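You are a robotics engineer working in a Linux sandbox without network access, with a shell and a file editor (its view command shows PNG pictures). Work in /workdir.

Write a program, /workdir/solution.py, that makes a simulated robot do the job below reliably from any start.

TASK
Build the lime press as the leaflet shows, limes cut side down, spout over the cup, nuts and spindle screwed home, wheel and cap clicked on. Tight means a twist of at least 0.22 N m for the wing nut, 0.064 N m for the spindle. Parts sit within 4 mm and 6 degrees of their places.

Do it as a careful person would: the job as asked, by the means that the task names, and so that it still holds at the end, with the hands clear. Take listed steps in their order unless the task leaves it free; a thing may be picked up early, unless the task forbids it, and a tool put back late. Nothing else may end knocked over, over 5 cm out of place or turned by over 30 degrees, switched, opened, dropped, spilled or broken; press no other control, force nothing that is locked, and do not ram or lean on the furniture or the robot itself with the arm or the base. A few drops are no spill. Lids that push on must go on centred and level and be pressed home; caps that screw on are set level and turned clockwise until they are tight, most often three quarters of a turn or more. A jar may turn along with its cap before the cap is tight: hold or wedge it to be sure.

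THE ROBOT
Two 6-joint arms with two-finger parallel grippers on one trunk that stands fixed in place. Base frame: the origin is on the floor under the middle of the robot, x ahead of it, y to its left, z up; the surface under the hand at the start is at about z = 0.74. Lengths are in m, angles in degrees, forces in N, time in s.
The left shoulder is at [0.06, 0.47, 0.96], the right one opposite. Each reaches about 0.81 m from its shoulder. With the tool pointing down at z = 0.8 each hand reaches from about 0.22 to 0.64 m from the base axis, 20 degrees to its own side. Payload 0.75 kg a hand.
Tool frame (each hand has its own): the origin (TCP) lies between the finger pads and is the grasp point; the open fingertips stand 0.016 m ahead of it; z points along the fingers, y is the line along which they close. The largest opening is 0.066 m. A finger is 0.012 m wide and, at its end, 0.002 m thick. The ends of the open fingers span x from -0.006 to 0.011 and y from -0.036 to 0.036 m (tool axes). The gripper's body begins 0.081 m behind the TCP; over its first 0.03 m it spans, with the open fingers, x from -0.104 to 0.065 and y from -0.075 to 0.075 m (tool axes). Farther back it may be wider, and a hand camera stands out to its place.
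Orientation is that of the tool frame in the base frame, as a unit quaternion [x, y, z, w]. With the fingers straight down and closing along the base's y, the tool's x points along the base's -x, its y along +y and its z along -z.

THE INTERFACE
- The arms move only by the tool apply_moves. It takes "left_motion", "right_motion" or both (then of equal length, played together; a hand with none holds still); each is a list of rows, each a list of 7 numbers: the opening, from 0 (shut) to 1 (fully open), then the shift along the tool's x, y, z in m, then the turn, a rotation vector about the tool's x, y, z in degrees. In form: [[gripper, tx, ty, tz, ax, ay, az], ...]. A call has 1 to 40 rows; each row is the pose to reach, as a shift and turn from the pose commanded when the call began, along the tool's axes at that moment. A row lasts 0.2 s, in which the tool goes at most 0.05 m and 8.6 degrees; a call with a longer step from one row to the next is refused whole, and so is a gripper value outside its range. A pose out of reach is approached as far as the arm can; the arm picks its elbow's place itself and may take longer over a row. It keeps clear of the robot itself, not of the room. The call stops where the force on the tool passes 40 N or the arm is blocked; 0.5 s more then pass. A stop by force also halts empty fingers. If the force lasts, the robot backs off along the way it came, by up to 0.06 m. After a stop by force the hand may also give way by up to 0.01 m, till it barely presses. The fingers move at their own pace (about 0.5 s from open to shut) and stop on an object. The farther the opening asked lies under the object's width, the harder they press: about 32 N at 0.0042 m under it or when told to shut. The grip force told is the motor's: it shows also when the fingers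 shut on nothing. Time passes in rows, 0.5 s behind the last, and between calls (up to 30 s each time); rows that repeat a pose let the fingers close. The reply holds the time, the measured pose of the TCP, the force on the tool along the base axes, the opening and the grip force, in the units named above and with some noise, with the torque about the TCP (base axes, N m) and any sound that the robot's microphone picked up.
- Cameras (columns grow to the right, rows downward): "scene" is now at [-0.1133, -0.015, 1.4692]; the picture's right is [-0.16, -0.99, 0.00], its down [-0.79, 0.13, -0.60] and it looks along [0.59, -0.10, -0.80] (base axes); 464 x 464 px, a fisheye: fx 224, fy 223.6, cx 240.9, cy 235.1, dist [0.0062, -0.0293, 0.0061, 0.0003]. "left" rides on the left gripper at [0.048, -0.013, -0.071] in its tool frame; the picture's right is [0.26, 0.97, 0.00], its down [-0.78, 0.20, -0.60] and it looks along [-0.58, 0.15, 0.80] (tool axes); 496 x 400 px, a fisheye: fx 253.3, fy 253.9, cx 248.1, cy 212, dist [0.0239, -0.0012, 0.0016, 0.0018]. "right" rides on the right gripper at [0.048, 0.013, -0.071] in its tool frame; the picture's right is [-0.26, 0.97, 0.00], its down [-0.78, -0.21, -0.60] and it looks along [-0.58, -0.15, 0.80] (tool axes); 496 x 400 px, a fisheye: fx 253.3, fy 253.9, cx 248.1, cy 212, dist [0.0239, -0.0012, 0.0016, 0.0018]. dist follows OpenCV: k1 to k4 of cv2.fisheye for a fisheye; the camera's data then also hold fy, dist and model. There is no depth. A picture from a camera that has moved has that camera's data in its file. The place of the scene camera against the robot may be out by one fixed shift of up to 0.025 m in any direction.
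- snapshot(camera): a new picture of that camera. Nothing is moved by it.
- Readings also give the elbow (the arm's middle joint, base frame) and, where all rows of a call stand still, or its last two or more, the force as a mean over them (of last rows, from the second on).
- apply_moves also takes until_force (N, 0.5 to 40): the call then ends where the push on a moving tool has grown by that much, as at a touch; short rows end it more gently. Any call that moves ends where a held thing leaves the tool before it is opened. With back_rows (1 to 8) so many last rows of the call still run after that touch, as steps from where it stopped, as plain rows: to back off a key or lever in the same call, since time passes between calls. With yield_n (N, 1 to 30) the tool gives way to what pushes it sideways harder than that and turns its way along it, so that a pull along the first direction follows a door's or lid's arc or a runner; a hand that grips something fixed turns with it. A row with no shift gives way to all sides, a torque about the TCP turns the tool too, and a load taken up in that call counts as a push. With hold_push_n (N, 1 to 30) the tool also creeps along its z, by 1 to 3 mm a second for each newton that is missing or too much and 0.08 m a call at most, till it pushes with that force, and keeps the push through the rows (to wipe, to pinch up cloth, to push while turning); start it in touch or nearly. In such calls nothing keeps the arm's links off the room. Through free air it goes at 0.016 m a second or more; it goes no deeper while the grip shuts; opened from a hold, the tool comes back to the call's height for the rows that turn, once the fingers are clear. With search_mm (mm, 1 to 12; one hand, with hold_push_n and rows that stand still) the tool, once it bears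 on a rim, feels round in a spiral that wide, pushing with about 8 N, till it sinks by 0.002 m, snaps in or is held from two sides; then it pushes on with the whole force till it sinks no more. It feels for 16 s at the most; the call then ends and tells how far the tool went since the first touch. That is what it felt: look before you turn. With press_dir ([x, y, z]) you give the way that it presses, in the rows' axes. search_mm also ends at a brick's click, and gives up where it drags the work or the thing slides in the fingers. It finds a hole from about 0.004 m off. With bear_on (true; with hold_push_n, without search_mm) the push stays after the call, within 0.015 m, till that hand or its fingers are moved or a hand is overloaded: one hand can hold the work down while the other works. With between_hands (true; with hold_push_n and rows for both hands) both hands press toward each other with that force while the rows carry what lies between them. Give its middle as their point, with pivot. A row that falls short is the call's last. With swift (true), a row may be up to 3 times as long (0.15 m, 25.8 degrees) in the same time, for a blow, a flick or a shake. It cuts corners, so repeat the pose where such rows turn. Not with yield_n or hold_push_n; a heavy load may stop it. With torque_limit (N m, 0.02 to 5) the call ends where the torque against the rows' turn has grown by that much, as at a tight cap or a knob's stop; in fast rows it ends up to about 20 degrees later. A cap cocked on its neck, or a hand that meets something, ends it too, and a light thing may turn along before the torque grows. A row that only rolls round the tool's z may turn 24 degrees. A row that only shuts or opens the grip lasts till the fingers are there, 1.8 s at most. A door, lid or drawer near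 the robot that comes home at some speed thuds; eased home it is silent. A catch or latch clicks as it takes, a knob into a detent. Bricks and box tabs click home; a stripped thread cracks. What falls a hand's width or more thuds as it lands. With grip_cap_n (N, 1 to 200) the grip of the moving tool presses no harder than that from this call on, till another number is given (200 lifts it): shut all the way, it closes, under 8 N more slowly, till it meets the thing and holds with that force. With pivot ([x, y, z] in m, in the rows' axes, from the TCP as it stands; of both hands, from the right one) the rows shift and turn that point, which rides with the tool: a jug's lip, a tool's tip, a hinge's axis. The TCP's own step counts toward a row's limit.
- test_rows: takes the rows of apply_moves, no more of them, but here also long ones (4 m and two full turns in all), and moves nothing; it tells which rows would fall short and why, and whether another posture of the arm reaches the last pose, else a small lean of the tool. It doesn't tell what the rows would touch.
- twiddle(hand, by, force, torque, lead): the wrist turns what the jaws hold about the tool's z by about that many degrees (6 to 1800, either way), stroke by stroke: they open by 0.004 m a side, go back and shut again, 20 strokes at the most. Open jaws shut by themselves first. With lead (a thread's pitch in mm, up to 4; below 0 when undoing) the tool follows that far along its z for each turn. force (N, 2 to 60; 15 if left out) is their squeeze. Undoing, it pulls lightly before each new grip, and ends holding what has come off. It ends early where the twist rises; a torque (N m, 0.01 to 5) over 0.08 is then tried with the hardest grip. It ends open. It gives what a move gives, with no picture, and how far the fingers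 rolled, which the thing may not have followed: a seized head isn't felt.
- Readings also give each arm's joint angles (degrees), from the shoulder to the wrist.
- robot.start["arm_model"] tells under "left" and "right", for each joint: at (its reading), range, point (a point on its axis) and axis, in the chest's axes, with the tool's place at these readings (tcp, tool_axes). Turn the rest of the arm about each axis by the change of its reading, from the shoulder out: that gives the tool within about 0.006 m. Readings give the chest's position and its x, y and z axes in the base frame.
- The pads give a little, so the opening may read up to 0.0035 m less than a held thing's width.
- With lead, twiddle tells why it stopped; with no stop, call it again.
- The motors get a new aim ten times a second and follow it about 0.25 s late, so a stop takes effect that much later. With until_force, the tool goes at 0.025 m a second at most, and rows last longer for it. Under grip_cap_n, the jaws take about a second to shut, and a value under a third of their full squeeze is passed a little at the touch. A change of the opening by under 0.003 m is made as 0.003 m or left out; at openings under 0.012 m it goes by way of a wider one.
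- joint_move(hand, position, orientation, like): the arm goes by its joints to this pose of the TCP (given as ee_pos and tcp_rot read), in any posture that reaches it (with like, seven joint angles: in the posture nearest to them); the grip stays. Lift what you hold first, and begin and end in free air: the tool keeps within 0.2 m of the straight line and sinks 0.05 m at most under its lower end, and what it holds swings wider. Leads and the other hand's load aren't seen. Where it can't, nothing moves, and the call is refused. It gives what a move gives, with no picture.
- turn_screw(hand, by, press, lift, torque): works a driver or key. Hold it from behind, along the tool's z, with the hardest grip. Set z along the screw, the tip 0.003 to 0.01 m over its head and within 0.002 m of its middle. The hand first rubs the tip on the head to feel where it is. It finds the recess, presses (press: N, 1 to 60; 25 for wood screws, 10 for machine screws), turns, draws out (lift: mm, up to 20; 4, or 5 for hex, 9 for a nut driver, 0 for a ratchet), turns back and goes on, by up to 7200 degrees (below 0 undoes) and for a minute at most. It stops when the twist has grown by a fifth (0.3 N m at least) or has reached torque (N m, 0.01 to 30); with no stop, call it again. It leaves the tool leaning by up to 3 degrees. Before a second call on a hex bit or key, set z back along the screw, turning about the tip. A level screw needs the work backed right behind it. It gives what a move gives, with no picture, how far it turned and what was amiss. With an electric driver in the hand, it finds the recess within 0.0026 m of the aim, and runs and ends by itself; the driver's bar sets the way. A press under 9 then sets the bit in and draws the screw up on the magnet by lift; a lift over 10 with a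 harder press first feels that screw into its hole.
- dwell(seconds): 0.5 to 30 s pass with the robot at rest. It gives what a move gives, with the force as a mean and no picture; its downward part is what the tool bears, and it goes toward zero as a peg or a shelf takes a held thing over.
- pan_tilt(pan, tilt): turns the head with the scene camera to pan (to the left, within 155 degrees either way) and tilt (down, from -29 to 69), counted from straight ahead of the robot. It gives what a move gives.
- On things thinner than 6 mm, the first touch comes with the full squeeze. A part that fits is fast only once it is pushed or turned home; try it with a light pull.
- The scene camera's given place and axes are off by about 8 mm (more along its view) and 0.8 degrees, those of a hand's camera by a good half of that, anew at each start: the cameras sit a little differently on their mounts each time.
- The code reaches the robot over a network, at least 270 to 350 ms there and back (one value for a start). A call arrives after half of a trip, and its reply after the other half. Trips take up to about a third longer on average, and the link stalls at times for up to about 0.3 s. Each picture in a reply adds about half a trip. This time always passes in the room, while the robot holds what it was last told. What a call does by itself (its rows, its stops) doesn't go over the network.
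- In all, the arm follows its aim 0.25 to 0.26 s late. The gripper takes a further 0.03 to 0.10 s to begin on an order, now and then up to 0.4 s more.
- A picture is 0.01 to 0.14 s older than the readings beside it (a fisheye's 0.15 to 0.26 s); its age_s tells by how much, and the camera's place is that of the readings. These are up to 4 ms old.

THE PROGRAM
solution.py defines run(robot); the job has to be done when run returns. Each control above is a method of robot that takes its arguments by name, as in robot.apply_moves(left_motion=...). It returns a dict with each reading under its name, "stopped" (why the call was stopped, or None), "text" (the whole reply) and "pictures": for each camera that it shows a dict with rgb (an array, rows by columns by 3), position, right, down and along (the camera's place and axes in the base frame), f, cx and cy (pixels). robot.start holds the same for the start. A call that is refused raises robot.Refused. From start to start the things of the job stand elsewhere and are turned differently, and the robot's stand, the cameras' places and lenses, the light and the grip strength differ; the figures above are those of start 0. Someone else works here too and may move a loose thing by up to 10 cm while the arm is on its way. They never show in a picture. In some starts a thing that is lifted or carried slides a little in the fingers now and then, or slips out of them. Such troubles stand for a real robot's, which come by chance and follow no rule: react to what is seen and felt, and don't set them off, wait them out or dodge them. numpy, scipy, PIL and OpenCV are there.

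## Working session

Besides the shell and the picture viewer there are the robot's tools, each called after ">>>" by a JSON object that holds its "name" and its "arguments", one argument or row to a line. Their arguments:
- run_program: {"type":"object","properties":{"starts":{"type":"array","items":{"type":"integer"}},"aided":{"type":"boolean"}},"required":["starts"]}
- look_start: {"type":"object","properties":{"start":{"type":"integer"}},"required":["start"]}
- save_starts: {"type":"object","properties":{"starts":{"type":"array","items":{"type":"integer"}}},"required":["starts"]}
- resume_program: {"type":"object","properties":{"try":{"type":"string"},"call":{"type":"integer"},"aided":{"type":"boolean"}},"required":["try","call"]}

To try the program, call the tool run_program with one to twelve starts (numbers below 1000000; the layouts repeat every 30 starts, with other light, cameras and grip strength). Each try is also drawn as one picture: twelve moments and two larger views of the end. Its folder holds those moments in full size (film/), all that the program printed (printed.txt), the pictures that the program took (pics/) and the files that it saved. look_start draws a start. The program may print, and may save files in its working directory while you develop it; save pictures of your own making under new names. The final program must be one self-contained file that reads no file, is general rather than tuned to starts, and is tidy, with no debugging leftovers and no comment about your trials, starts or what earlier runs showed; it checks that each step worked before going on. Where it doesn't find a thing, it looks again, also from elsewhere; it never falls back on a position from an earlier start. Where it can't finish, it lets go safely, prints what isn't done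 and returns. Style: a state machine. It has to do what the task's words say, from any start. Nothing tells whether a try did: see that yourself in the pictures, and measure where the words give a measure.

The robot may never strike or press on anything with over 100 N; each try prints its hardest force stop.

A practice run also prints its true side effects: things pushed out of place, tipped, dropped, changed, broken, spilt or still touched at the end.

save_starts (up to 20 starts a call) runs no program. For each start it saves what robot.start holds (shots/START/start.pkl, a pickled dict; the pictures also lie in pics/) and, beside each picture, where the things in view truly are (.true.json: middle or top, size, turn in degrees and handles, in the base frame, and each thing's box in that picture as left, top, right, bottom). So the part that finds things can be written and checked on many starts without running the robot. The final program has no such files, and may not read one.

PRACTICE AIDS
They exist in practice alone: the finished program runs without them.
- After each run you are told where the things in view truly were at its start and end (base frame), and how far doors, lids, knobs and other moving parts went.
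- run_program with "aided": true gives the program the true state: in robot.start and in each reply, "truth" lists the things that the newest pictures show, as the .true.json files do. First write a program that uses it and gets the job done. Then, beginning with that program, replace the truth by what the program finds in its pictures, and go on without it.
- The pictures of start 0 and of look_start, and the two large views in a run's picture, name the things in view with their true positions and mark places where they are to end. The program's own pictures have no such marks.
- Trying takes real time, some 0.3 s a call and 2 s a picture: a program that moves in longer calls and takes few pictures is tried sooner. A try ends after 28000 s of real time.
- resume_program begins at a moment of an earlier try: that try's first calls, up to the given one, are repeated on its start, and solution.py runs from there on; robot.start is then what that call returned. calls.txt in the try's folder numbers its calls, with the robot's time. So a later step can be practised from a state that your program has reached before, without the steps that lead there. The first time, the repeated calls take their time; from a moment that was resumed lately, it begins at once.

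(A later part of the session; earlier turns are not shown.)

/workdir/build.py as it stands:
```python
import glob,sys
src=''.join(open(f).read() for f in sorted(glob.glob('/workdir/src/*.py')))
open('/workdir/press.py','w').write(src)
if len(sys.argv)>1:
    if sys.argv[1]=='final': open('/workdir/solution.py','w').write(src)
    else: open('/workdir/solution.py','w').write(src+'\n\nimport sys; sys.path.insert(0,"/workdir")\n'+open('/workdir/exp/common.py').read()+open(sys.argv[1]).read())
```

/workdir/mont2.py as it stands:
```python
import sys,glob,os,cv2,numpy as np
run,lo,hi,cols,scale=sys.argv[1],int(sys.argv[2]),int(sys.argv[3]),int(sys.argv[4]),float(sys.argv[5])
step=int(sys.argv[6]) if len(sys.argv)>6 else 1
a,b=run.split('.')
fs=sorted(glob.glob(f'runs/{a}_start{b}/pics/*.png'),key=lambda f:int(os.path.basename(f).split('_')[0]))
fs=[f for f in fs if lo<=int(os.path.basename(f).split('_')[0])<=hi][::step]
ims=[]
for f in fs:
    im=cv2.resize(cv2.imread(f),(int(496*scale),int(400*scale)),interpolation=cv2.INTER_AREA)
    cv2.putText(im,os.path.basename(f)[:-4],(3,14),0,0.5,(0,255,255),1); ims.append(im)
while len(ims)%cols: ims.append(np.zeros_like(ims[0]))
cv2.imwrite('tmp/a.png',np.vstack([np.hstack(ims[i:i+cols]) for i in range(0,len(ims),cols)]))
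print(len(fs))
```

>>> {"name": "run_program", "arguments": {
  "starts": [96,97,99]
}}

```text
start 96: the program ran to its end; ended at 309 s after 115 calls; force stops 0; side effects: none; picture: runs/051_start96/film.png
truly, at the start (base frame, m): screw press base middle [0.433, -0.01, 0.837], turned -90.0 degrees; juice cup middle [0.342, -0.195, 0.76], turned -6.0 degrees; pip strainer middle [0.267, 0.1, 0.751], turned 129.0 degrees; juice pan middle [0.466, 0.21, 0.754], turned -97.0 degrees; slotted press ring middle [0.667, 0.378, 0.765], turned 55.0 degrees; brass sieve middle [0.378, 0.426, 0.752], turned -61.0 degrees; lime half middle [0.6, -0.055, 0.753], turned 77.0 degrees; lime half middle [0.359, -0.264, 0.758], turned -4.0 degrees; lime half middle [0.345, -0.386, 0.759], turned 14.0 degrees; press plate middle [0.287, 0.224, 0.759], turned -13.0 degrees; crossbar middle [0.421, -0.325, 0.75], turned 87.0 degrees; brass sleeve middle [0.587, 0.062, 0.765], turned 83.0 degrees; washer middle [0.497, -0.32, 0.757], turned -90.0 degrees; brass sleeve middle [0.369, -0.532, 0.765], turned 54.0 degrees; washer middle [0.497, -0.36, 0.757], turned -90.0 degrees; wing nut middle [0.621, -0.389, 0.748], turned 64.0 degrees
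truly, at the end (base frame, m): screw press base middle [0.433, -0.01, 0.837], turned -90.0 degrees; juice cup middle [0.342, -0.195, 0.76], turned -6.0 degrees; pip strainer middle [0.267, 0.1, 0.751], turned 129.0 degrees; juice pan middle [0.466, 0.21, 0.754], turned -97.0 degrees; slotted press ring middle [0.667, 0.378, 0.765], turned 55.0 degrees; brass sieve middle [0.378, 0.426, 0.752], turned -61.0 degrees; lime half middle [0.6, -0.055, 0.753], turned 77.0 degrees; lime half middle [0.359, -0.264, 0.758], turned -4.0 degrees; lime half middle [0.345, -0.386, 0.759], turned 14.0 degrees; press plate middle [0.287, 0.224, 0.759], turned -13.0 degrees; crossbar middle [0.421, -0.325, 0.75], turned 87.0 degrees; brass sleeve middle [0.587, 0.062, 0.765], turned 83.0 degrees; washer middle [0.497, -0.32, 0.757], turned -90.0 degrees; brass sleeve middle [0.369, -0.532, 0.765], turned 54.0 degrees; washer middle [0.271, -0.08, 0.741], turned -83.0 degrees; wing nut middle [0.621, -0.389, 0.748], turned 64.0 degrees
stand cost 6.598787215622233
moved right grasp 5 there True [ 508.2 -478.6  749.7] up -0.0
search: missing []
found [ 508.4 -479.3  749.9] 0.01 0.43
moved right grasp 12 there True [264.8 -78.6 740.7] up 1.0
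stand cost 12.019505875379263
moved right grasp 12 there True [267.9 -77.6 750.4] up -0.0
search: missing []
found [266.7 -77.  751.2] -0.07 0.37
moved right grasp 12 there True [266.  -77.6 740.6] up 1.0

start 97: the program ran to its end; ended at 343 s after 126 calls; force stops 0; side effects: none; picture: runs/051_start97/film.png
truly, at the start (base frame, m): screw press base middle [0.417, -0.012, 0.837], turned -86.0 degrees; juice cup middle [0.287, -0.199, 0.76], turned -75.0 degrees; pip strainer middle [0.245, 0.12, 0.751], turned 65.0 degrees; juice pan middle [0.513, 0.222, 0.754], turned -80.0 degrees; slotted press ring middle [0.712, 0.405, 0.765], turned -149.0 degrees; brass sieve middle [0.443, 0.45, 0.752], turned 45.0 degrees; lime half middle [0.257, -0.303, 0.761], turned -21.0 degrees; lime half middle [0.236, -0.111, 0.753], turned 172.0 degrees; lime half middle [0.282, -0.404, 0.761], turned -103.0 degrees; press plate middle [0.307, 0.256, 0.759], turned 1.0 degrees; crossbar middle [0.389, -0.297, 0.75], turned -91.0 degrees; brass sleeve middle [0.428, -0.17, 0.748], turned -87.0 degrees; washer middle [0.482, -0.316, 0.757], turned -93.0 degrees; brass sleeve middle [0.625, -0.19, 0.765], turned 10.0 degrees; washer middle [0.48, -0.356, 0.757], turned -93.0 degrees; wing nut middle [0.382, -0.494, 0.748], turned 171.0 degrees
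truly, at the end (base frame, m): screw press base middle [0.417, -0.012, 0.837], turned -86.0 degrees; juice cup middle [0.287, -0.199, 0.76], turned -75.0 degrees; pip strainer middle [0.245, 0.12, 0.751], turned 65.0 degrees; juice pan middle [0.513, 0.222, 0.754], turned -80.0 degrees; slotted press ring middle [0.712, 0.405, 0.765], turned -149.0 degrees; brass sieve middle [0.443, 0.45, 0.752], turned 45.0 degrees; lime half middle [0.257, -0.303, 0.761], turned -21.0 degrees; lime half middle [0.236, -0.111, 0.753], turned 172.0 degrees; lime half middle [0.282, -0.404, 0.761], turned -103.0 degrees; press plate middle [0.307, 0.256, 0.759], turned 1.0 degrees; crossbar middle [0.389, -0.297, 0.75], turned -91.0 degrees; brass sleeve middle [0.428, -0.17, 0.748], turned -87.0 degrees; brass sleeve middle [0.625, -0.19, 0.765], turned 10.0 degrees; washer middle [0.369, 0.162, 0.741], turned 128.0 degrees; wing nut middle [0.382, -0.494, 0.748], turned 171.0 degrees; wing nut middle [0.53, -0.415, 0.756], turned -26.0 degrees
stand cost 10.997259453916886
moved right grasp 11 there True [242.9   2.2 750.6] up -0.0
search: missing []
found [243.2   3.  750. ] -0.13 0.34
moved right grasp 11 there True [242.9   3.5 741.8] up 1.0
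stand cost 11.34536648302922
moved left grasp 12 there True [323.2 140.9 750.6] up 0.0
search: missing []
found [322.9 141.4 751. ] -0.04 0.38
moved left grasp 12 there True [363.2 160.8 741.5] up 1.0

start 99: the program ran to its end; ended at 461 s after 163 calls; force stops 0; side effects: none; picture: runs/051_start99/film.png
truly, at the start (base frame, m): screw press base middle [0.433, 0.04, 0.837], turned -90.0 degrees; juice cup middle [0.305, -0.127, 0.76], turned 175.0 degrees; pip strainer middle [0.274, 0.109, 0.751], turned 107.0 degrees; juice pan middle [0.539, 0.301, 0.754], turned 94.0 degrees; slotted press ring middle [0.52, 0.511, 0.765], turned 157.0 degrees; brass sieve middle [0.315, 0.459, 0.752], turned -64.0 degrees; lime half middle [0.331, -0.265, 0.761], turned 155.0 degrees; lime half middle [0.334, -0.402, 0.76], turned 4.0 degrees; lime half middle [0.269, -0.006, 0.753], turned 126.0 degrees; press plate middle [0.309, 0.289, 0.759], turned -168.0 degrees; crossbar middle [0.421, -0.214, 0.75], turned -91.0 degrees; brass sleeve middle [0.615, -0.12, 0.765], turned -63.0 degrees; washer middle [0.497, -0.27, 0.757], turned -90.0 degrees; brass sleeve middle [0.522, -0.438, 0.765], turned -127.0 degrees; washer middle [0.497, -0.31, 0.757], turned -90.0 degrees; wing nut middle [0.366, -0.183, 0.748], turned -176.0 degrees
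truly, at the end (base frame, m): screw press base middle [0.433, 0.04, 0.837], turned -90.0 degrees; juice cup middle [0.305, -0.127, 0.76], turned 175.0 degrees; pip strainer middle [0.274, 0.109, 0.751], turned 107.0 degrees; juice pan middle [0.539, 0.301, 0.754], turned 94.0 degrees; slotted press ring middle [0.52, 0.511, 0.765], turned 157.0 degrees; brass sieve middle [0.315, 0.459, 0.752], turned -64.0 degrees; lime half middle [0.331, -0.265, 0.761], turned 155.0 degrees; lime half middle [0.334, -0.402, 0.76], turned 4.0 degrees; lime half middle [0.269, -0.006, 0.753], turned 126.0 degrees; press plate middle [0.309, 0.289, 0.759], turned -168.0 degrees; crossbar middle [0.421, -0.214, 0.75], turned -91.0 degrees; brass sleeve middle [0.615, -0.12, 0.765], turned -63.0 degrees; washer middle [0.351, 0.166, 0.741], turned 53.0 degrees; spindle middle [0.741, -0.303, 0.753], turned 71.0 degrees; leaflet middle [0.768, 0.096, 0.873], turned -84.0 degrees; parts board middle [0.526, -0.249, 0.757], turned -90.0 degrees
stand cost 10.943892440610812
moved right grasp 14 there True [ 425.1 -373.7  750.4] up -0.0
search: missing ['washer']
search: missing ['washer']
search: missing []
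found [ 421.4 -374.3  750.7] -0.05 0.37
moved right grasp 14 there True [ 383.1 -374.5  741.2] up 1.0
stand cost 11.31385311746126
moved right grasp 11 there True [ 400.9 -373.1  749.6] up -0.01
search: missing ['washer']
search: missing []
found [ 401.  -371.9  749.2] -0.09 0.38
moved right grasp 12 there True [341.3 167.  741.6] up 1.0
```

```bash
cd /workdir && awk 'length>120' src/* ; python3 build.py final && cmp solution.py press.py && grep -c "/workdir\|pickle\|truth" solution.py; mkdir -p tmp/src_052 && cp src/* tmp/src_052/ && cp solution.py tmp/solution_052.py; diff tmp/solution_049.py solution.py
```

```text
0
534c534
<     "washer": Kind("steel", 16, 0, tube(4.4, 10.6, 0, 3), spacing=1),
---
>     "washer": Kind("steel", 16, 0, tube(4.4, 10.6, 0, 3), falls=[90], spacing=1),
1279a1280,1285
> def corner_pinches(height, width, depth, leans, cost):
>     """Grasps of a thin part with the lowest corners of the leaning fingers, these a depth under its middle."""
>     return [pinches((0, 0, height), width, depth * np.cos(lean * DEG), [lean], -1, cost=cost,
>                     pad=(9 if lean > 0 else -1.3) - depth * np.sin(lean * DEG))[0] for lean in leans]
> 
> 
1295c1301,1302
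<     "washer": pinches((0, 0, 1.5), 21.2, 1.5, SLIGHT[:7], 10),
---
>     "washer": (pinches((0, 0, 1.5), 21.2, 1.5, SLIGHT[:7], 10)
>                + corner_pinches(1.5, 21.2, 2.4, (-22, 22, -34, 34, -45, 45, -53, 53), 3)),
1571c1578
<     """How a thing can be put down: the spindle doesn't stand, and a nut on its side keeps to its roll."""
---
>     """How a thing can be put down: spindle and washer don't stand, and a nut on its side keeps to its roll."""
1574c1581
<     return thing.kind.rests[thing.name == "spindle":]
---
>     return thing.kind.rests[:1] if thing.name == "washer" else thing.kind.rests[thing.name == "spindle":]
2357c2364,2365
<         tool = shifted(thing.frame @ hold, shift - 1.2 * MM * rocks(thing) * Z)
---
>         sink = 1.2 * MM if rocks(thing) else 0.8 * MM * (thing.name == "washer")
>         tool = shifted(thing.frame @ hold, shift - sink * Z)
```

>>> {"name": "run_program", "arguments": {
  "starts": [111,112,113,114,115,116,117,118,120,121,122]
}}

```text
start 111: the program ran to its end; ended at 2535 s after 1080 calls; force stops 0; side effects: none; picture: runs/052_start111/film.png
truly, at the start (base frame, m): screw press base middle [0.459, 0.044, 0.837], turned -86.0 degrees; juice cup middle [0.392, -0.14, 0.76], turned -130.0 degrees; pip strainer middle [0.336, 0.478, 0.751], turned 67.0 degrees; juice pan middle [0.551, 0.275, 0.754], turned -89.0 degrees; slotted press ring middle [0.62, 0.499, 0.765], turned -48.0 degrees; brass sieve middle [0.465, 0.49, 0.752], turned -179.0 degrees; lime half middle [0.382, -0.242, 0.761], turned -93.0 degrees; lime half middle [0.379, -0.308, 0.761], turned -93.0 degrees; lime half middle [0.371, -0.418, 0.758], turned -21.0 degrees; press plate middle [0.351, 0.262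, 0.759], turned 116.0 degrees; crossbar middle [0.462, -0.223, 0.75], turned -89.0 degrees; brass sleeve middle [0.529, -0.465, 0.765], turned 29.0 degrees; washer middle [0.554, -0.277, 0.757], turned -93.0 degrees; brass sleeve middle [0.293, -0.239, 0.765], turned -47.0 degrees; washer middle [0.553, -0.317, 0.757], turned -93.0 degrees; wing nut middle [0.479, -0.414, 0.748], turned 83.0 degrees
truly, at the end (base frame, m): screw press base middle [0.336, 0.188, 0.837], turned -136.0 degrees; juice cup middle [0.289, 0.238, 0.774], turned 80.0 degrees; pip strainer middle [0.288, 0.236, 0.794], turned 23.0 degrees; juice pan middle [0.357, 0.168, 0.82], turned -136.0 degrees; slotted press ring middle [0.367, 0.157, 0.841], turned -125.0 degrees; brass sieve middle [0.366, 0.157, 0.828], turned 180.0 degrees; press plate middle [0.366, 0.157, 0.865], turned 100.0 degrees; crossbar middle [0.365, 0.157, 0.912], turned 44.0 degrees; washer middle [0.434, 0.222, 0.919], turned -8.0 degrees; washer middle [0.298, 0.093, 0.919], turned 4.0 degrees; wing nut middle [0.297, 0.093, 0.932], turned -159.0 degrees; wing nut middle [0.433, 0.222, 0.932], turned 35.0 degrees; spindle middle [0.365, 0.157, 0.932], turned 57.0 degrees; hand wheel middle [0.365, 0.157, 0.958], turned 118.0 degrees; end cap middle [0.365, 0.156, 0.976], turned -168.0 degrees; small lime board middle [0.379, -0.307, 0.744], turned -93.0 degrees
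pick: the sleeve has slipped out of the fingers
pick: the sleeve has slipped out of the fingers
pick: the nut lies otherwise than it seemed
the press is built

start 112: the program ran to its end; ended at 2935 s after 1188 calls; force stops 0; side effects: none; picture: runs/052_start112/film.png
truly, at the start (base frame, m): screw press base middle [0.503, 0.001, 0.837], turned -92.0 degrees; juice cup middle [0.326, -0.192, 0.76], turned -79.0 degrees; pip strainer middle [0.335, -0.038, 0.751], turned 42.0 degrees; juice pan middle [0.55, 0.237, 0.754], turned -87.0 degrees; slotted press ring middle [0.626, 0.42, 0.765], turned -132.0 degrees; brass sieve middle [0.373, 0.47, 0.752], turned 146.0 degrees; lime half middle [0.418, -0.543, 0.753], turned -73.0 degrees; lime half middle [0.35, -0.309, 0.761], turned 167.0 degrees; lime half middle [0.558, -0.52, 0.753], turned 16.0 degrees; press plate middle [0.378, 0.254, 0.759], turned -101.0 degrees; crossbar middle [0.473, -0.275, 0.75], turned -90.0 degrees; brass sleeve middle [0.491, -0.509, 0.765], turned 170.0 degrees; washer middle [0.547, -0.32, 0.757], turned -90.0 degrees; brass sleeve middle [0.659, -0.287, 0.765], turned 176.0 degrees; washer middle [0.547, -0.36, 0.757], turned -90.0 degrees; wing nut middle [0.38, -0.418, 0.756], turned 72.0 degrees
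truly, at the end (base frame, m): screw press base middle [0.381, 0.203, 0.837], turned -104.0 degrees; juice cup middle [0.313, 0.22, 0.774], turned -33.0 degrees; pip strainer middle [0.313, 0.219, 0.794], turned 60.0 degrees; juice pan middle [0.408, 0.196, 0.82], turned -103.0 degrees; slotted press ring middle [0.423, 0.192, 0.841], turned -159.0 degrees; press plate middle [0.422, 0.192, 0.865], turned -114.0 degrees; crossbar middle [0.422, 0.193, 0.912], turned -104.0 degrees; brass sleeve middle [0.399, 0.101, 0.877], turned -114.0 degrees; washer middle [0.444, 0.283, 0.919], turned -41.0 degrees; brass sleeve middle [0.444, 0.284, 0.877], turned -126.0 degrees; washer middle [0.399, 0.102, 0.919], turned -8.0 degrees; wing nut middle [0.399, 0.101, 0.932], turned 70.0 degrees; wing nut middle [0.444, 0.284, 0.932], turned 51.0 degrees; spindle middle [0.422, 0.193, 0.932], turned -127.0 degrees; hand wheel middle [0.422, 0.193, 0.958], turned 21.0 degrees; end cap middle [0.422, 0.193, 0.976], turned 122.0 degrees
pick: the nut lies otherwise than it seemed
pick: the nut lies otherwise than it seemed
the press is built

start 113: the program ran to its end; ended at 2392 s after 1035 calls; force stops 0; side effects: none; picture: runs/052_start113/film.png
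truly, at the start (base frame, m): screw press base middle [0.453, -0.016, 0.837], turned -89.0 degrees; juice cup middle [0.283, -0.02, 0.76], turned -121.0 degrees; pip strainer middle [0.289, 0.065, 0.751], turned 107.0 degrees; juice pan middle [0.496, 0.217, 0.754], turned -77.0 degrees; slotted press ring middle [0.521, 0.441, 0.765], turned -85.0 degrees; brass sieve middle [0.348, 0.4, 0.752], turned 164.0 degrees; lime half middle [0.276, -0.502, 0.753], turned 57.0 degrees; lime half middle [0.267, -0.105, 0.753], turned -123.0 degrees; lime half middle [0.237, -0.377, 0.753], turned 65.0 degrees; press plate middle [0.315, 0.24, 0.759], turned -83.0 degrees; crossbar middle [0.374, -0.284, 0.75], turned -92.0 degrees; brass sleeve middle [0.586, -0.342, 0.773], turned -120.0 degrees; washer middle [0.504, -0.318, 0.757], turned -90.0 degrees; brass sleeve middle [0.502, -0.398, 0.773], turned -134.0 degrees; washer middle [0.503, -0.358, 0.757], turned -90.0 degrees; wing nut middle [0.557, -0.477, 0.748], turned 171.0 degrees
truly, at the end (base frame, m): screw press base middle [0.423, 0.211, 0.837], turned -113.0 degrees; juice cup middle [0.36, 0.238, 0.774], turned -100.0 degrees; pip strainer middle [0.361, 0.237, 0.794], turned 128.0 degrees; juice pan middle [0.45, 0.2, 0.82], turned -114.0 degrees; slotted press ring middle [0.462, 0.194, 0.841], turned -78.0 degrees; brass sieve middle [0.461, 0.192, 0.828], turned 109.0 degrees; lime half middle [0.434, 0.205, 0.833], turned 153.0 degrees; lime half middle [0.465, 0.164, 0.833], turned 71.0 degrees; press plate middle [0.464, 0.192, 0.865], turned -77.0 degrees; crossbar middle [0.462, 0.194, 0.912], turned -114.0 degrees; brass sleeve middle [0.499, 0.28, 0.877], turned -89.0 degrees; washer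 middle [0.499, 0.28, 0.919], turned -45.0 degrees; brass sleeve middle [0.425, 0.107, 0.877], turned -149.0 degrees; washer middle [0.425, 0.107, 0.919], turned -17.0 degrees; wing nut middle [0.424, 0.108, 0.932], turned -121.0 degrees; wing nut middle [0.499, 0.28, 0.932], turned -137.0 degrees
pick: the ring isn't where it should be
the press is built

start 114: the program ran to its end; ended at 2478 s after 1059 calls; force stops 0; side effects: none; picture: runs/052_start114/film.png
truly, at the start (base frame, m): screw press base middle [0.453, -0.016, 0.837], turned -97.0 degrees; juice cup middle [0.294, -0.205, 0.76], turned 163.0 degrees; pip strainer middle [0.273, -0.045, 0.751], turned -23.0 degrees; juice pan middle [0.492, 0.207, 0.754], turned -91.0 degrees; slotted press ring middle [0.494, 0.447, 0.765], turned 156.0 degrees; brass sieve middle [0.324, 0.381, 0.752], turned -106.0 degrees; lime half middle [0.402, -0.442, 0.753], turned 10.0 degrees; lime half middle [0.253, -0.347, 0.76], turned -176.0 degrees; lime half middle [0.656, -0.395, 0.753], turned -116.0 degrees; press plate middle [0.263, 0.196, 0.759], turned 114.0 degrees; crossbar middle [0.399, -0.275, 0.75], turned -81.0 degrees; brass sleeve middle [0.276, -0.493, 0.748], turned -7.0 degrees; washer middle [0.497, -0.32, 0.757], turned -90.0 degrees; brass sleeve middle [0.5, -0.176, 0.773], turned -174.0 degrees; washer middle [0.497, -0.36, 0.757], turned -90.0 degrees; wing nut middle [0.542, -0.355, 0.756], turned -77.0 degrees
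truly, at the end (base frame, m): screw press base middle [0.389, 0.207, 0.837], turned -110.0 degrees; juice cup middle [0.323, 0.23, 0.774], turned -159.0 degrees; pip strainer middle [0.324, 0.229, 0.794], turned 35.0 degrees; juice pan middle [0.415, 0.197, 0.82], turned -109.0 degrees; slotted press ring middle [0.429, 0.192, 0.841], turned 106.0 degrees; brass sieve middle [0.429, 0.192, 0.828], turned -158.0 degrees; press plate middle [0.43, 0.191, 0.865], turned 138.0 degrees; crossbar middle [0.429, 0.193, 0.912], turned -110.0 degrees; brass sleeve middle [0.397, 0.104, 0.877], turned 171.0 degrees; washer middle [0.46, 0.281, 0.919], turned -90.0 degrees; brass sleeve middle [0.46, 0.281, 0.877], turned -119.0 degrees; washer middle [0.397, 0.104, 0.919], turned -74.0 degrees; wing nut middle [0.397, 0.104, 0.932], turned 45.0 degrees; wing nut middle [0.46, 0.281, 0.932], turned -135.0 degrees; spindle middle [0.429, 0.193, 0.932], turned -130.0 degrees; hand wheel middle [0.429, 0.193, 0.958], turned 73.0 degrees
pick: the lime isn't where it should be
pick: the nut lies otherwise than it seemed
the press is built

start 115: the program ran to its end; ended at 2322 s after 1000 calls; force stops 2, the hardest at 40 N; side effects: none; picture: runs/052_start115/film.png
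truly, at the start (base frame, m): screw press base middle [0.442, 0.006, 0.837], turned 0.0 degrees; juice cup middle [0.274, -0.106, 0.76], turned -57.0 degrees; pip strainer middle [0.258, 0.125, 0.751], turned -83.0 degrees; juice pan middle [0.499, 0.249, 0.754], turned -86.0 degrees; slotted press ring middle [0.683, 0.396, 0.765], turned -4.0 degrees; brass sieve middle [0.42, 0.478, 0.752], turned 73.0 degrees; lime half middle [0.303, -0.26, 0.761], turned -88.0 degrees; lime half middle [0.275, -0.322, 0.761], turned 78.0 degrees; lime half middle [0.309, -0.506, 0.753], turned -45.0 degrees; press plate middle [0.314, 0.267, 0.759], turned -62.0 degrees; crossbar middle [0.386, -0.258, 0.75], turned -89.0 degrees; brass sleeve middle [0.341, -0.14, 0.765], turned -117.0 degrees; washer middle [0.481, -0.294, 0.757], turned -90.0 degrees; brass sleeve middle [0.508, -0.468, 0.765], turned 76.0 degrees; washer middle [0.481, -0.334, 0.757], turned -90.0 degrees; wing nut middle [0.421, -0.517, 0.748], turned 3.0 degrees
truly, at the end (base frame, m): screw press base middle [0.332, 0.081, 0.837], turned 4.0 degrees; juice cup middle [0.338, 0.012, 0.774], turned 36.0 degrees; pip strainer middle [0.339, 0.012, 0.794], turned -127.0 degrees; juice pan middle [0.33, 0.108, 0.82], turned 5.0 degrees; slotted press ring middle [0.329, 0.122, 0.841], turned -120.0 degrees; brass sieve middle [0.329, 0.122, 0.828], turned 33.0 degrees; press plate middle [0.329, 0.122, 0.865], turned 153.0 degrees; crossbar middle [0.329, 0.122, 0.912], turned 4.0 degrees; washer middle [0.235, 0.115, 0.919], turned -51.0 degrees; washer middle [0.423, 0.131, 0.919], turned -2.0 degrees; wing nut middle [0.423, 0.13, 0.932], turned -7.0 degrees; wing nut middle [0.235, 0.116, 0.932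], turned -21.0 degrees; spindle middle [0.329, 0.122, 0.932], turned -157.0 degrees; hand wheel middle [0.329, 0.122, 0.958], turned 82.0 degrees; end cap middle [0.329, 0.122, 0.976], turned -35.0 degrees; small lime board middle [0.305, -0.325, 0.744], turned -88.0 degrees
pick: the cup isn't where it should be
insert: the left hand was stopped: stopped in row 5 (left hand): the force on the tool passed its limit at 40 N (the readings are from after the stop); the commanded pose is now the measured one
put_down: the left hand was stopped: stopped in row 5 (left hand): the force on the tool passed its limit at 40 N (the readings are from after the stop); the commanded pose is now the measured one
the press is built

start 116: the program ran to its end; ended at 2503 s after 1061 calls; force stops 0; side effects: none; picture: runs/052_start116/film.png
truly, at the start (base frame, m): screw press base middle [0.533, -0.01, 0.837], turned -90.0 degrees; juice cup middle [0.362, -0.157, 0.76], turned 145.0 degrees; pip strainer middle [0.371, -0.017, 0.751], turned -109.0 degrees; juice pan middle [0.627, 0.2, 0.754], turned -86.0 degrees; slotted press ring middle [0.674, 0.42, 0.765], turned -93.0 degrees; brass sieve middle [0.509, 0.384, 0.752], turned 107.0 degrees; lime half middle [0.449, -0.283, 0.759], turned 10.0 degrees; lime half middle [0.443, -0.174, 0.753], turned 132.0 degrees; lime half middle [0.325, -0.362, 0.753], turned -119.0 degrees; press plate middle [0.419, 0.225, 0.759], turned 20.0 degrees; crossbar middle [0.51, -0.275, 0.75], turned -90.0 degrees; brass sleeve middle [0.416, -0.487, 0.765], turned -112.0 degrees; washer middle [0.606, -0.307, 0.757], turned -88.0 degrees; brass sleeve middle [0.54, -0.487, 0.765], turned 30.0 degrees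; washer middle [0.607, -0.347, 0.757], turned -88.0 degrees; wing nut middle [0.49, -0.497, 0.748], turned -56.0 degrees
truly, at the end (base frame, m): screw press base middle [0.404, 0.208, 0.837], turned -113.0 degrees; juice cup middle [0.34, 0.234, 0.774], turned -91.0 degrees; pip strainer middle [0.342, 0.233, 0.794], turned -76.0 degrees; juice pan middle [0.43, 0.196, 0.82], turned -112.0 degrees; slotted press ring middle [0.444, 0.192, 0.841], turned -68.0 degrees; brass sieve middle [0.444, 0.192, 0.828], turned 53.0 degrees; press plate middle [0.445, 0.192, 0.865], turned 12.0 degrees; crossbar middle [0.443, 0.193, 0.912], turned -112.0 degrees; brass sleeve middle [0.407, 0.106, 0.877], turned -76.0 degrees; washer middle [0.478, 0.279, 0.919], turned -90.0 degrees; brass sleeve middle [0.478, 0.279, 0.877], turned 46.0 degrees; washer middle [0.407, 0.105, 0.919], turned -120.0 degrees; wing nut middle [0.406, 0.105, 0.932], turned 58.0 degrees; wing nut middle [0.479, 0.279, 0.932], turned -136.0 degrees; spindle middle [0.443, 0.193, 0.932], turned 135.0 degrees; hand wheel middle [0.443, 0.193, 0.958], turned -169.0 degrees
pick: the cup isn't where it should be
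pick: the cup isn't where it should be
the press is built

start 117: the program ran to its end; ended at 2391 s after 1032 calls; force stops 0; side effects: none; picture: runs/052_start117/film.png
truly, at the start (base frame, m): screw press base middle [0.424, 0.1, 0.837], turned -94.0 degrees; juice cup middle [0.332, -0.085, 0.76], turned -116.0 degrees; pip strainer middle [0.261, 0.061, 0.751], turned 99.0 degrees; juice pan middle [0.491, 0.315, 0.754], turned -90.0 degrees; slotted press ring middle [0.692, 0.453, 0.765], turned -54.0 degrees; brass sieve middle [0.492, 0.561, 0.752], turned 74.0 degrees; lime half middle [0.359, -0.184, 0.758], turned -180.0 degrees; lime half middle [0.406, -0.359, 0.753], turned -30.0 degrees; lime half middle [0.274, -0.262, 0.761], turned -42.0 degrees; press plate middle [0.308, 0.319, 0.759], turned -76.0 degrees; crossbar middle [0.42, -0.197, 0.75], turned -88.0 degrees; brass sleeve middle [0.512, -0.369, 0.765], turned 167.0 degrees; washer middle [0.5, -0.2, 0.757], turned -98.0 degrees; brass sleeve middle [0.568, -0.371, 0.765], turned 118.0 degrees; washer middle [0.494, -0.239, 0.757], turned -98.0 degrees; wing nut middle [0.268, -0.005, 0.748], turned -25.0 degrees
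truly, at the end (base frame, m): screw press base middle [0.379, 0.203, 0.837], turned -109.0 degrees; juice cup middle [0.314, 0.225, 0.774], turned -135.0 degrees; pip strainer middle [0.316, 0.224, 0.794], turned -159.0 degrees; juice pan middle [0.406, 0.194, 0.82], turned -108.0 degrees; slotted press ring middle [0.419, 0.19, 0.841], turned -24.0 degrees; press plate middle [0.419, 0.189, 0.865], turned -80.0 degrees; crossbar middle [0.42, 0.19, 0.912], turned 71.0 degrees; washer middle [0.45, 0.278, 0.919], turned 124.0 degrees; washer middle [0.389, 0.101, 0.919], turned 4.0 degrees; wing nut middle [0.45, 0.278, 0.932], turned -132.0 degrees; wing nut middle [0.389, 0.101, 0.932], turned -132.0 degrees; spindle middle [0.42, 0.19, 0.932], turned -137.0 degrees; hand wheel middle [0.42, 0.19, 0.958], turned 74.0 degrees; end cap middle [0.42, 0.19, 0.976], turned -43.0 degrees; small lime board middle [0.306, -0.255, 0.744], turned -93.0 degrees; parts board middle [0.531, -0.185, 0.757], turned -96.0 degrees
pick: the crossbar has slipped out of the fingers
put_down: the washer has slipped out of the fingers
pick: the nut lies otherwise than it seemed
the press is built

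start 118: the program ran to its end; ended at 2690 s after 1078 calls; force stops 0; side effects: none; picture: runs/052_start118/film.png
truly, at the start (base frame, m): screw press base middle [0.411, 0.005, 0.837], turned -94.0 degrees; juice cup middle [0.352, -0.175, 0.76], turned 161.0 degrees; pip strainer middle [0.239, -0.014, 0.751], turned -170.0 degrees; juice pan middle [0.491, 0.241, 0.754], turned 1.0 degrees; slotted press ring middle [0.553, 0.434, 0.765], turned 65.0 degrees; brass sieve middle [0.382, 0.435, 0.752], turned 2.0 degrees; lime half middle [0.302, -0.519, 0.753], turned -149.0 degrees; lime half middle [0.297, -0.378, 0.761], turned -100.0 degrees; lime half middle [0.354, -0.448, 0.757], turned -98.0 degrees; press plate middle [0.288, 0.21, 0.759], turned 164.0 degrees; crossbar middle [0.428, -0.278, 0.75], turned -84.0 degrees; brass sleeve middle [0.24, -0.255, 0.765], turned 161.0 degrees; washer middle [0.497, -0.32, 0.757], turned -90.0 degrees; brass sleeve middle [0.258, -0.168, 0.765], turned 73.0 degrees; washer middle [0.497, -0.36, 0.757], turned -90.0 degrees; wing nut middle [0.747, -0.346, 0.748], turned 125.0 degrees
truly, at the end (base frame, m): screw press base middle [0.372, 0.207, 0.837], turned -110.0 degrees; juice cup middle [0.307, 0.231, 0.774], turned 156.0 degrees; pip strainer middle [0.326, -0.135, 0.751], turned 153.0 degrees; juice pan middle [0.398, 0.197, 0.82], turned -110.0 degrees; slotted press ring middle [0.411, 0.192, 0.841], turned 16.0 degrees; brass sieve middle [0.411, 0.193, 0.828], turned -63.0 degrees; press plate middle [0.412, 0.192, 0.865], turned 173.0 degrees; crossbar middle [0.411, 0.194, 0.912], turned -110.0 degrees; brass sleeve middle [0.38, 0.104, 0.877], turned -176.0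 degrees; washer middle [0.443, 0.281, 0.919], turned -40.0 degrees; brass sleeve middle [0.443, 0.282, 0.877], turned 100.0 degrees; washer middle [0.38, 0.105, 0.919], turned -7.0 degrees; wing nut middle [0.38, 0.105, 0.932], turned 47.0 degrees; wing nut middle [0.443, 0.282, 0.932], turned -121.0 degrees; spindle middle [0.411, 0.194, 0.932], turned -156.0 degrees; hand wheel middle [0.411, 0.194, 0.958], turned -151.0 degrees
pick: the strainer isn't where it should be
pick: the right hand doesn't get round the nut
pick: the nut lies otherwise than it seemed
pick: the nut isn't gripped
pick: the nut lies otherwise than it seemed
put_down: the spindle isn't where it should be
the press is built

start 120: the program ran to its end; ended at 2400 s after 1034 calls; force stops 0; side effects: none; picture: runs/052_start120/film.png
truly, at the start (base frame, m): screw press base middle [0.397, 0.083, 0.837], turned -88.0 degrees; juice cup middle [0.22, -0.076, 0.76], turned 32.0 degrees; pip strainer middle [0.262, 0.252, 0.751], turned -103.0 degrees; juice pan middle [0.433, 0.302, 0.754], turned -85.0 degrees; slotted press ring middle [0.464, 0.468, 0.765], turned 86.0 degrees; brass sieve middle [0.311, 0.543, 0.752], turned -69.0 degrees; lime half middle [0.226, 0.108, 0.753], turned 24.0 degrees; lime half middle [0.223, -0.21, 0.761], turned 65.0 degrees; lime half middle [0.446, -0.39, 0.753], turned 23.0 degrees; press plate middle [0.237, 0.391, 0.759], turned -97.0 degrees; crossbar middle [0.365, -0.211, 0.75], turned -90.0 degrees; brass sleeve middle [0.54, 0.011, 0.765], turned 100.0 degrees; washer middle [0.447, -0.22, 0.757], turned -90.0 degrees; brass sleeve middle [0.316, -0.175, 0.765], turned 30.0 degrees; washer middle [0.447, -0.26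, 0.757], turned -90.0 degrees; wing nut middle [0.369, -0.455, 0.748], turned -150.0 degrees
truly, at the end (base frame, m): screw press base middle [0.425, 0.214, 0.837], turned -124.0 degrees; juice cup middle [0.366, 0.253, 0.774], turned -2.0 degrees; pip strainer middle [0.367, 0.255, 0.794], turned -106.0 degrees; juice pan middle [0.447, 0.198, 0.82], turned -123.0 degrees; slotted press ring middle [0.46, 0.19, 0.841], turned 22.0 degrees; brass sieve middle [0.459, 0.19, 0.828], turned -163.0 degrees; lime half middle [0.457, 0.159, 0.833], turned 137.0 degrees; press plate middle [0.46, 0.189, 0.865], turned -100.0 degrees; crossbar middle [0.46, 0.19, 0.912], turned -123.0 degrees; washer middle [0.512, 0.269, 0.919], turned -53.0 degrees; brass sleeve middle [0.408, 0.113, 0.877], turned 36.0 degrees; washer middle [0.408, 0.112, 0.919], turned -38.0 degrees; wing nut middle [0.408, 0.113, 0.932], turned -133.0 degrees; wing nut middle [0.512, 0.269, 0.932], turned -132.0 degrees; spindle middle [0.46, 0.19, 0.932], turned -114.0 degrees; hand wheel middle [0.46, 0.19, 0.958], turned 31.0 degrees
pick: the nut isn't gripped
the press is built

start 121: the program ran to its end; ended at 2743 s after 1167 calls; force stops 0; side effects: none; picture: runs/052_start121/film.png
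truly, at the start (base frame, m): screw press base middle [0.436, -0.009, 0.837], turned -94.0 degrees; juice cup middle [0.253, -0.038, 0.76], turned -22.0 degrees; pip strainer middle [0.268, 0.084, 0.751], turned -160.0 degrees; juice pan middle [0.481, 0.216, 0.754], turned -91.0 degrees; slotted press ring middle [0.632, 0.4, 0.765], turned -65.0 degrees; brass sieve middle [0.393, 0.457, 0.752], turned 61.0 degrees; lime half middle [0.29, -0.527, 0.753], turned -19.0 degrees; lime half middle [0.244, -0.332, 0.757], turned 13.0 degrees; lime half middle [0.404, -0.497, 0.753], turned 62.0 degrees; press plate middle [0.291, 0.249, 0.759], turned -120.0 degrees; crossbar middle [0.384, -0.291, 0.75], turned -83.0 degrees; brass sleeve middle [0.584, -0.033, 0.765], turned 145.0 degrees; washer middle [0.497, -0.32, 0.757], turned -90.0 degrees; brass sleeve middle [0.576, -0.237, 0.773], turned -76.0 degrees; washer middle [0.497, -0.36, 0.757], turned -90.0 degrees; wing nut middle [0.444, -0.332, 0.748], turned -83.0 degrees
truly, at the end (base frame, m): screw press base middle [0.401, 0.213, 0.837], turned -119.0 degrees; juice cup middle [0.339, 0.246, 0.774], turned 25.0 degrees; pip strainer middle [0.339, 0.246, 0.794], turned -173.0 degrees; juice pan middle [0.426, 0.201, 0.82], turned -119.0 degrees; slotted press ring middle [0.438, 0.193, 0.841], turned -93.0 degrees; brass sieve middle [0.439, 0.193, 0.828], turned -11.0 degrees; lime half middle [0.412, 0.207, 0.833], turned -30.0 degrees; press plate middle [0.439, 0.192, 0.865], turned -119.0 degrees; crossbar middle [0.438, 0.193, 0.912], turned -118.0 degrees; brass sleeve middle [0.482, 0.276, 0.877], turned 178.0 degrees; washer middle [0.482, 0.275, 0.919], turned -94.0 degrees; brass sleeve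 middle [0.392, 0.111, 0.877], turned 70.0 degrees; washer middle [0.392, 0.111, 0.919], turned -65.0 degrees; wing nut middle [0.482, 0.275, 0.932], turned -143.0 degrees; wing nut middle [0.393, 0.11, 0.932], turned -129.0 degrees; spindle middle [0.438, 0.193, 0.932], turned -169.0 degrees
the press is built

start 122: the program ran to its end; ended at 2523 s after 1069 calls; force stops 0; side effects: none; picture: runs/052_start122/film.png
truly, at the start (base frame, m): screw press base middle [0.52, 0.08, 0.837], turned -86.0 degrees; juice cup middle [0.308, 0.012, 0.76], turned -81.0 degrees; pip strainer middle [0.338, 0.208, 0.751], turned 26.0 degrees; juice pan middle [0.565, 0.305, 0.754], turned -91.0 degrees; slotted press ring middle [0.683, 0.474, 0.765], turned -68.0 degrees; brass sieve middle [0.427, 0.514, 0.752], turned 55.0 degrees; lime half middle [0.372, -0.39, 0.753], turned 163.0 degrees; lime half middle [0.386, -0.184, 0.761], turned -140.0 degrees; lime half middle [0.292, -0.324, 0.753], turned -98.0 degrees; press plate middle [0.382, 0.352, 0.759], turned -82.0 degrees; crossbar middle [0.48, -0.326, 0.75], turned 91.0 degrees; brass sleeve middle [0.464, -0.098, 0.765], turned -164.0 degrees; washer middle [0.547, -0.22, 0.757], turned -90.0 degrees; brass sleeve middle [0.613, -0.241, 0.773], turned -54.0 degrees; washer middle [0.547, -0.26, 0.757], turned -90.0 degrees; wing nut middle [0.342, -0.074, 0.748], turned 80.0 degrees
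truly, at the end (base frame, m): screw press base middle [0.375, 0.212, 0.837], turned -99.0 degrees; juice cup middle [0.307, 0.223, 0.774], turned -61.0 degrees; pip strainer middle [0.309, 0.222, 0.794], turned 32.0 degrees; juice pan middle [0.402, 0.207, 0.82], turned -98.0 degrees; slotted press ring middle [0.417, 0.206, 0.841], turned -47.0 degrees; brass sieve middle [0.417, 0.205, 0.828], turned 1.0 degrees; press plate middle [0.418, 0.205, 0.865], turned -106.0 degrees; crossbar middle [0.417, 0.205, 0.912], turned -99.0 degrees; brass sleeve middle [0.432, 0.298, 0.877], turned -1.0 degrees; washer middle [0.432, 0.298, 0.919], turned -33.0 degrees; brass sleeve middle [0.402, 0.112, 0.877], turned -63.0 degrees; washer middle [0.402, 0.113, 0.919], turned -7.0 degrees; wing nut middle [0.432, 0.298, 0.932], turned -125.0 degrees; wing nut middle [0.402, 0.113, 0.932], turned 58.0 degrees; spindle middle [0.417, 0.205, 0.932], turned -126.0 degrees; hand wheel middle [0.417, 0.205, 0.958], turned -172.0 degrees
pick: the plate isn't where it should be
the press is built
```

```bash
cd /workdir && python3 mont2.py 052.118 95 215 8 0.42; cp tmp/a.png tmp/b.png; python3 mont2.py 052.115 30 260 9 0.37; grep -n "stop\|force" runs/052_start115/calls.txt | head
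```

```text
29
61
```

View /workdir/tmp/b.png

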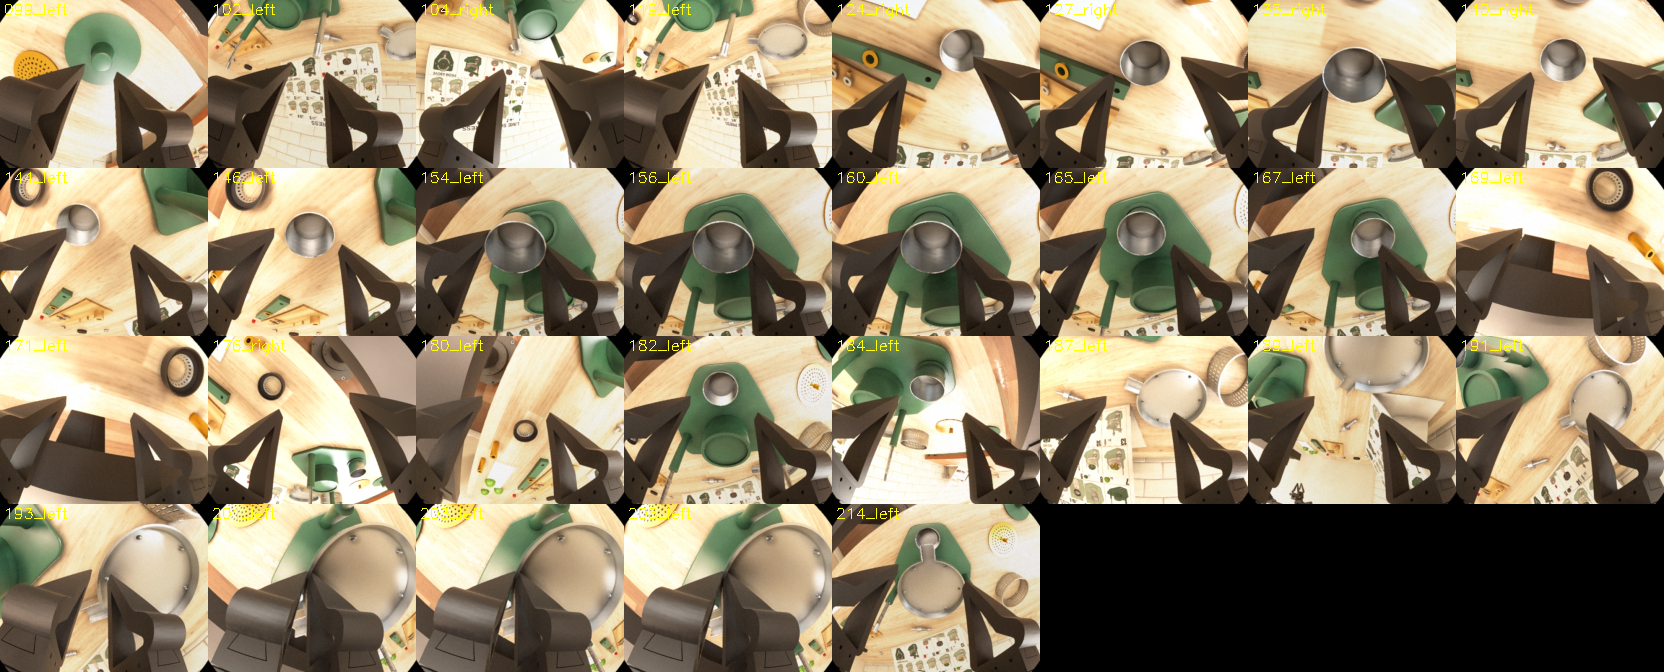

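View /workdir/tmp/a.png

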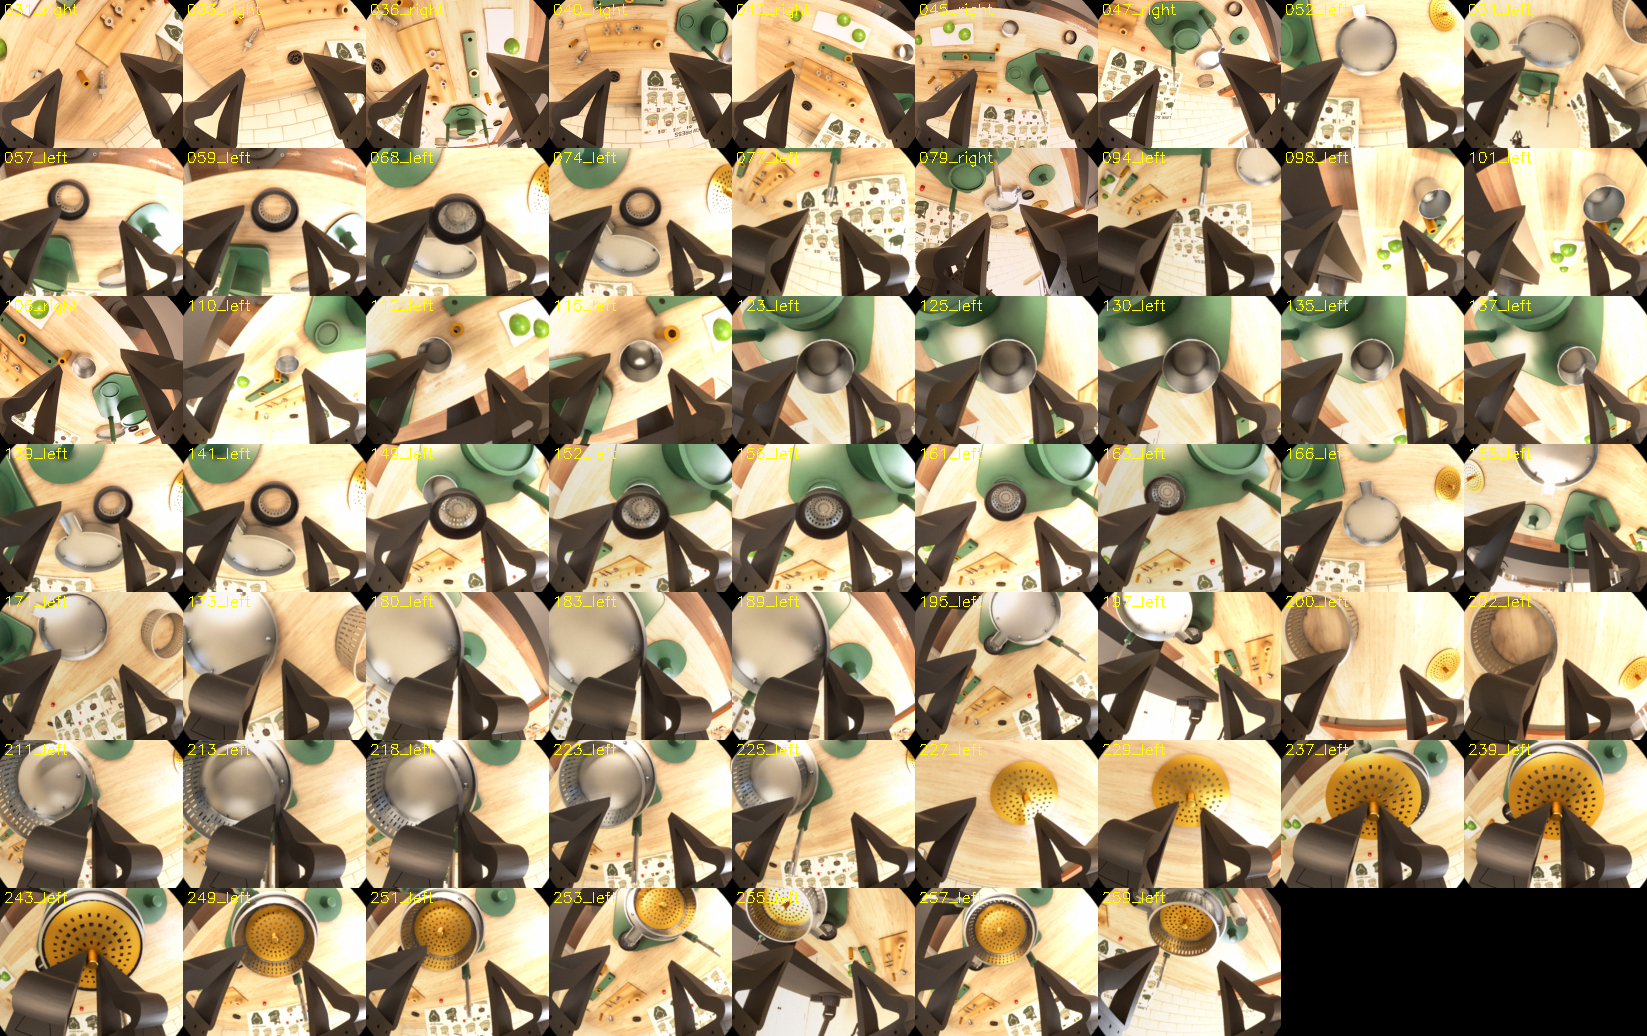

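```bash
cd /workdir && python3 mont2.py 052.115 262 640 11 0.3; cp tmp/a.png tmp/b.png; python3 mont2.py 052.115 641 1100 11 0.3
```

```text
92
85
```

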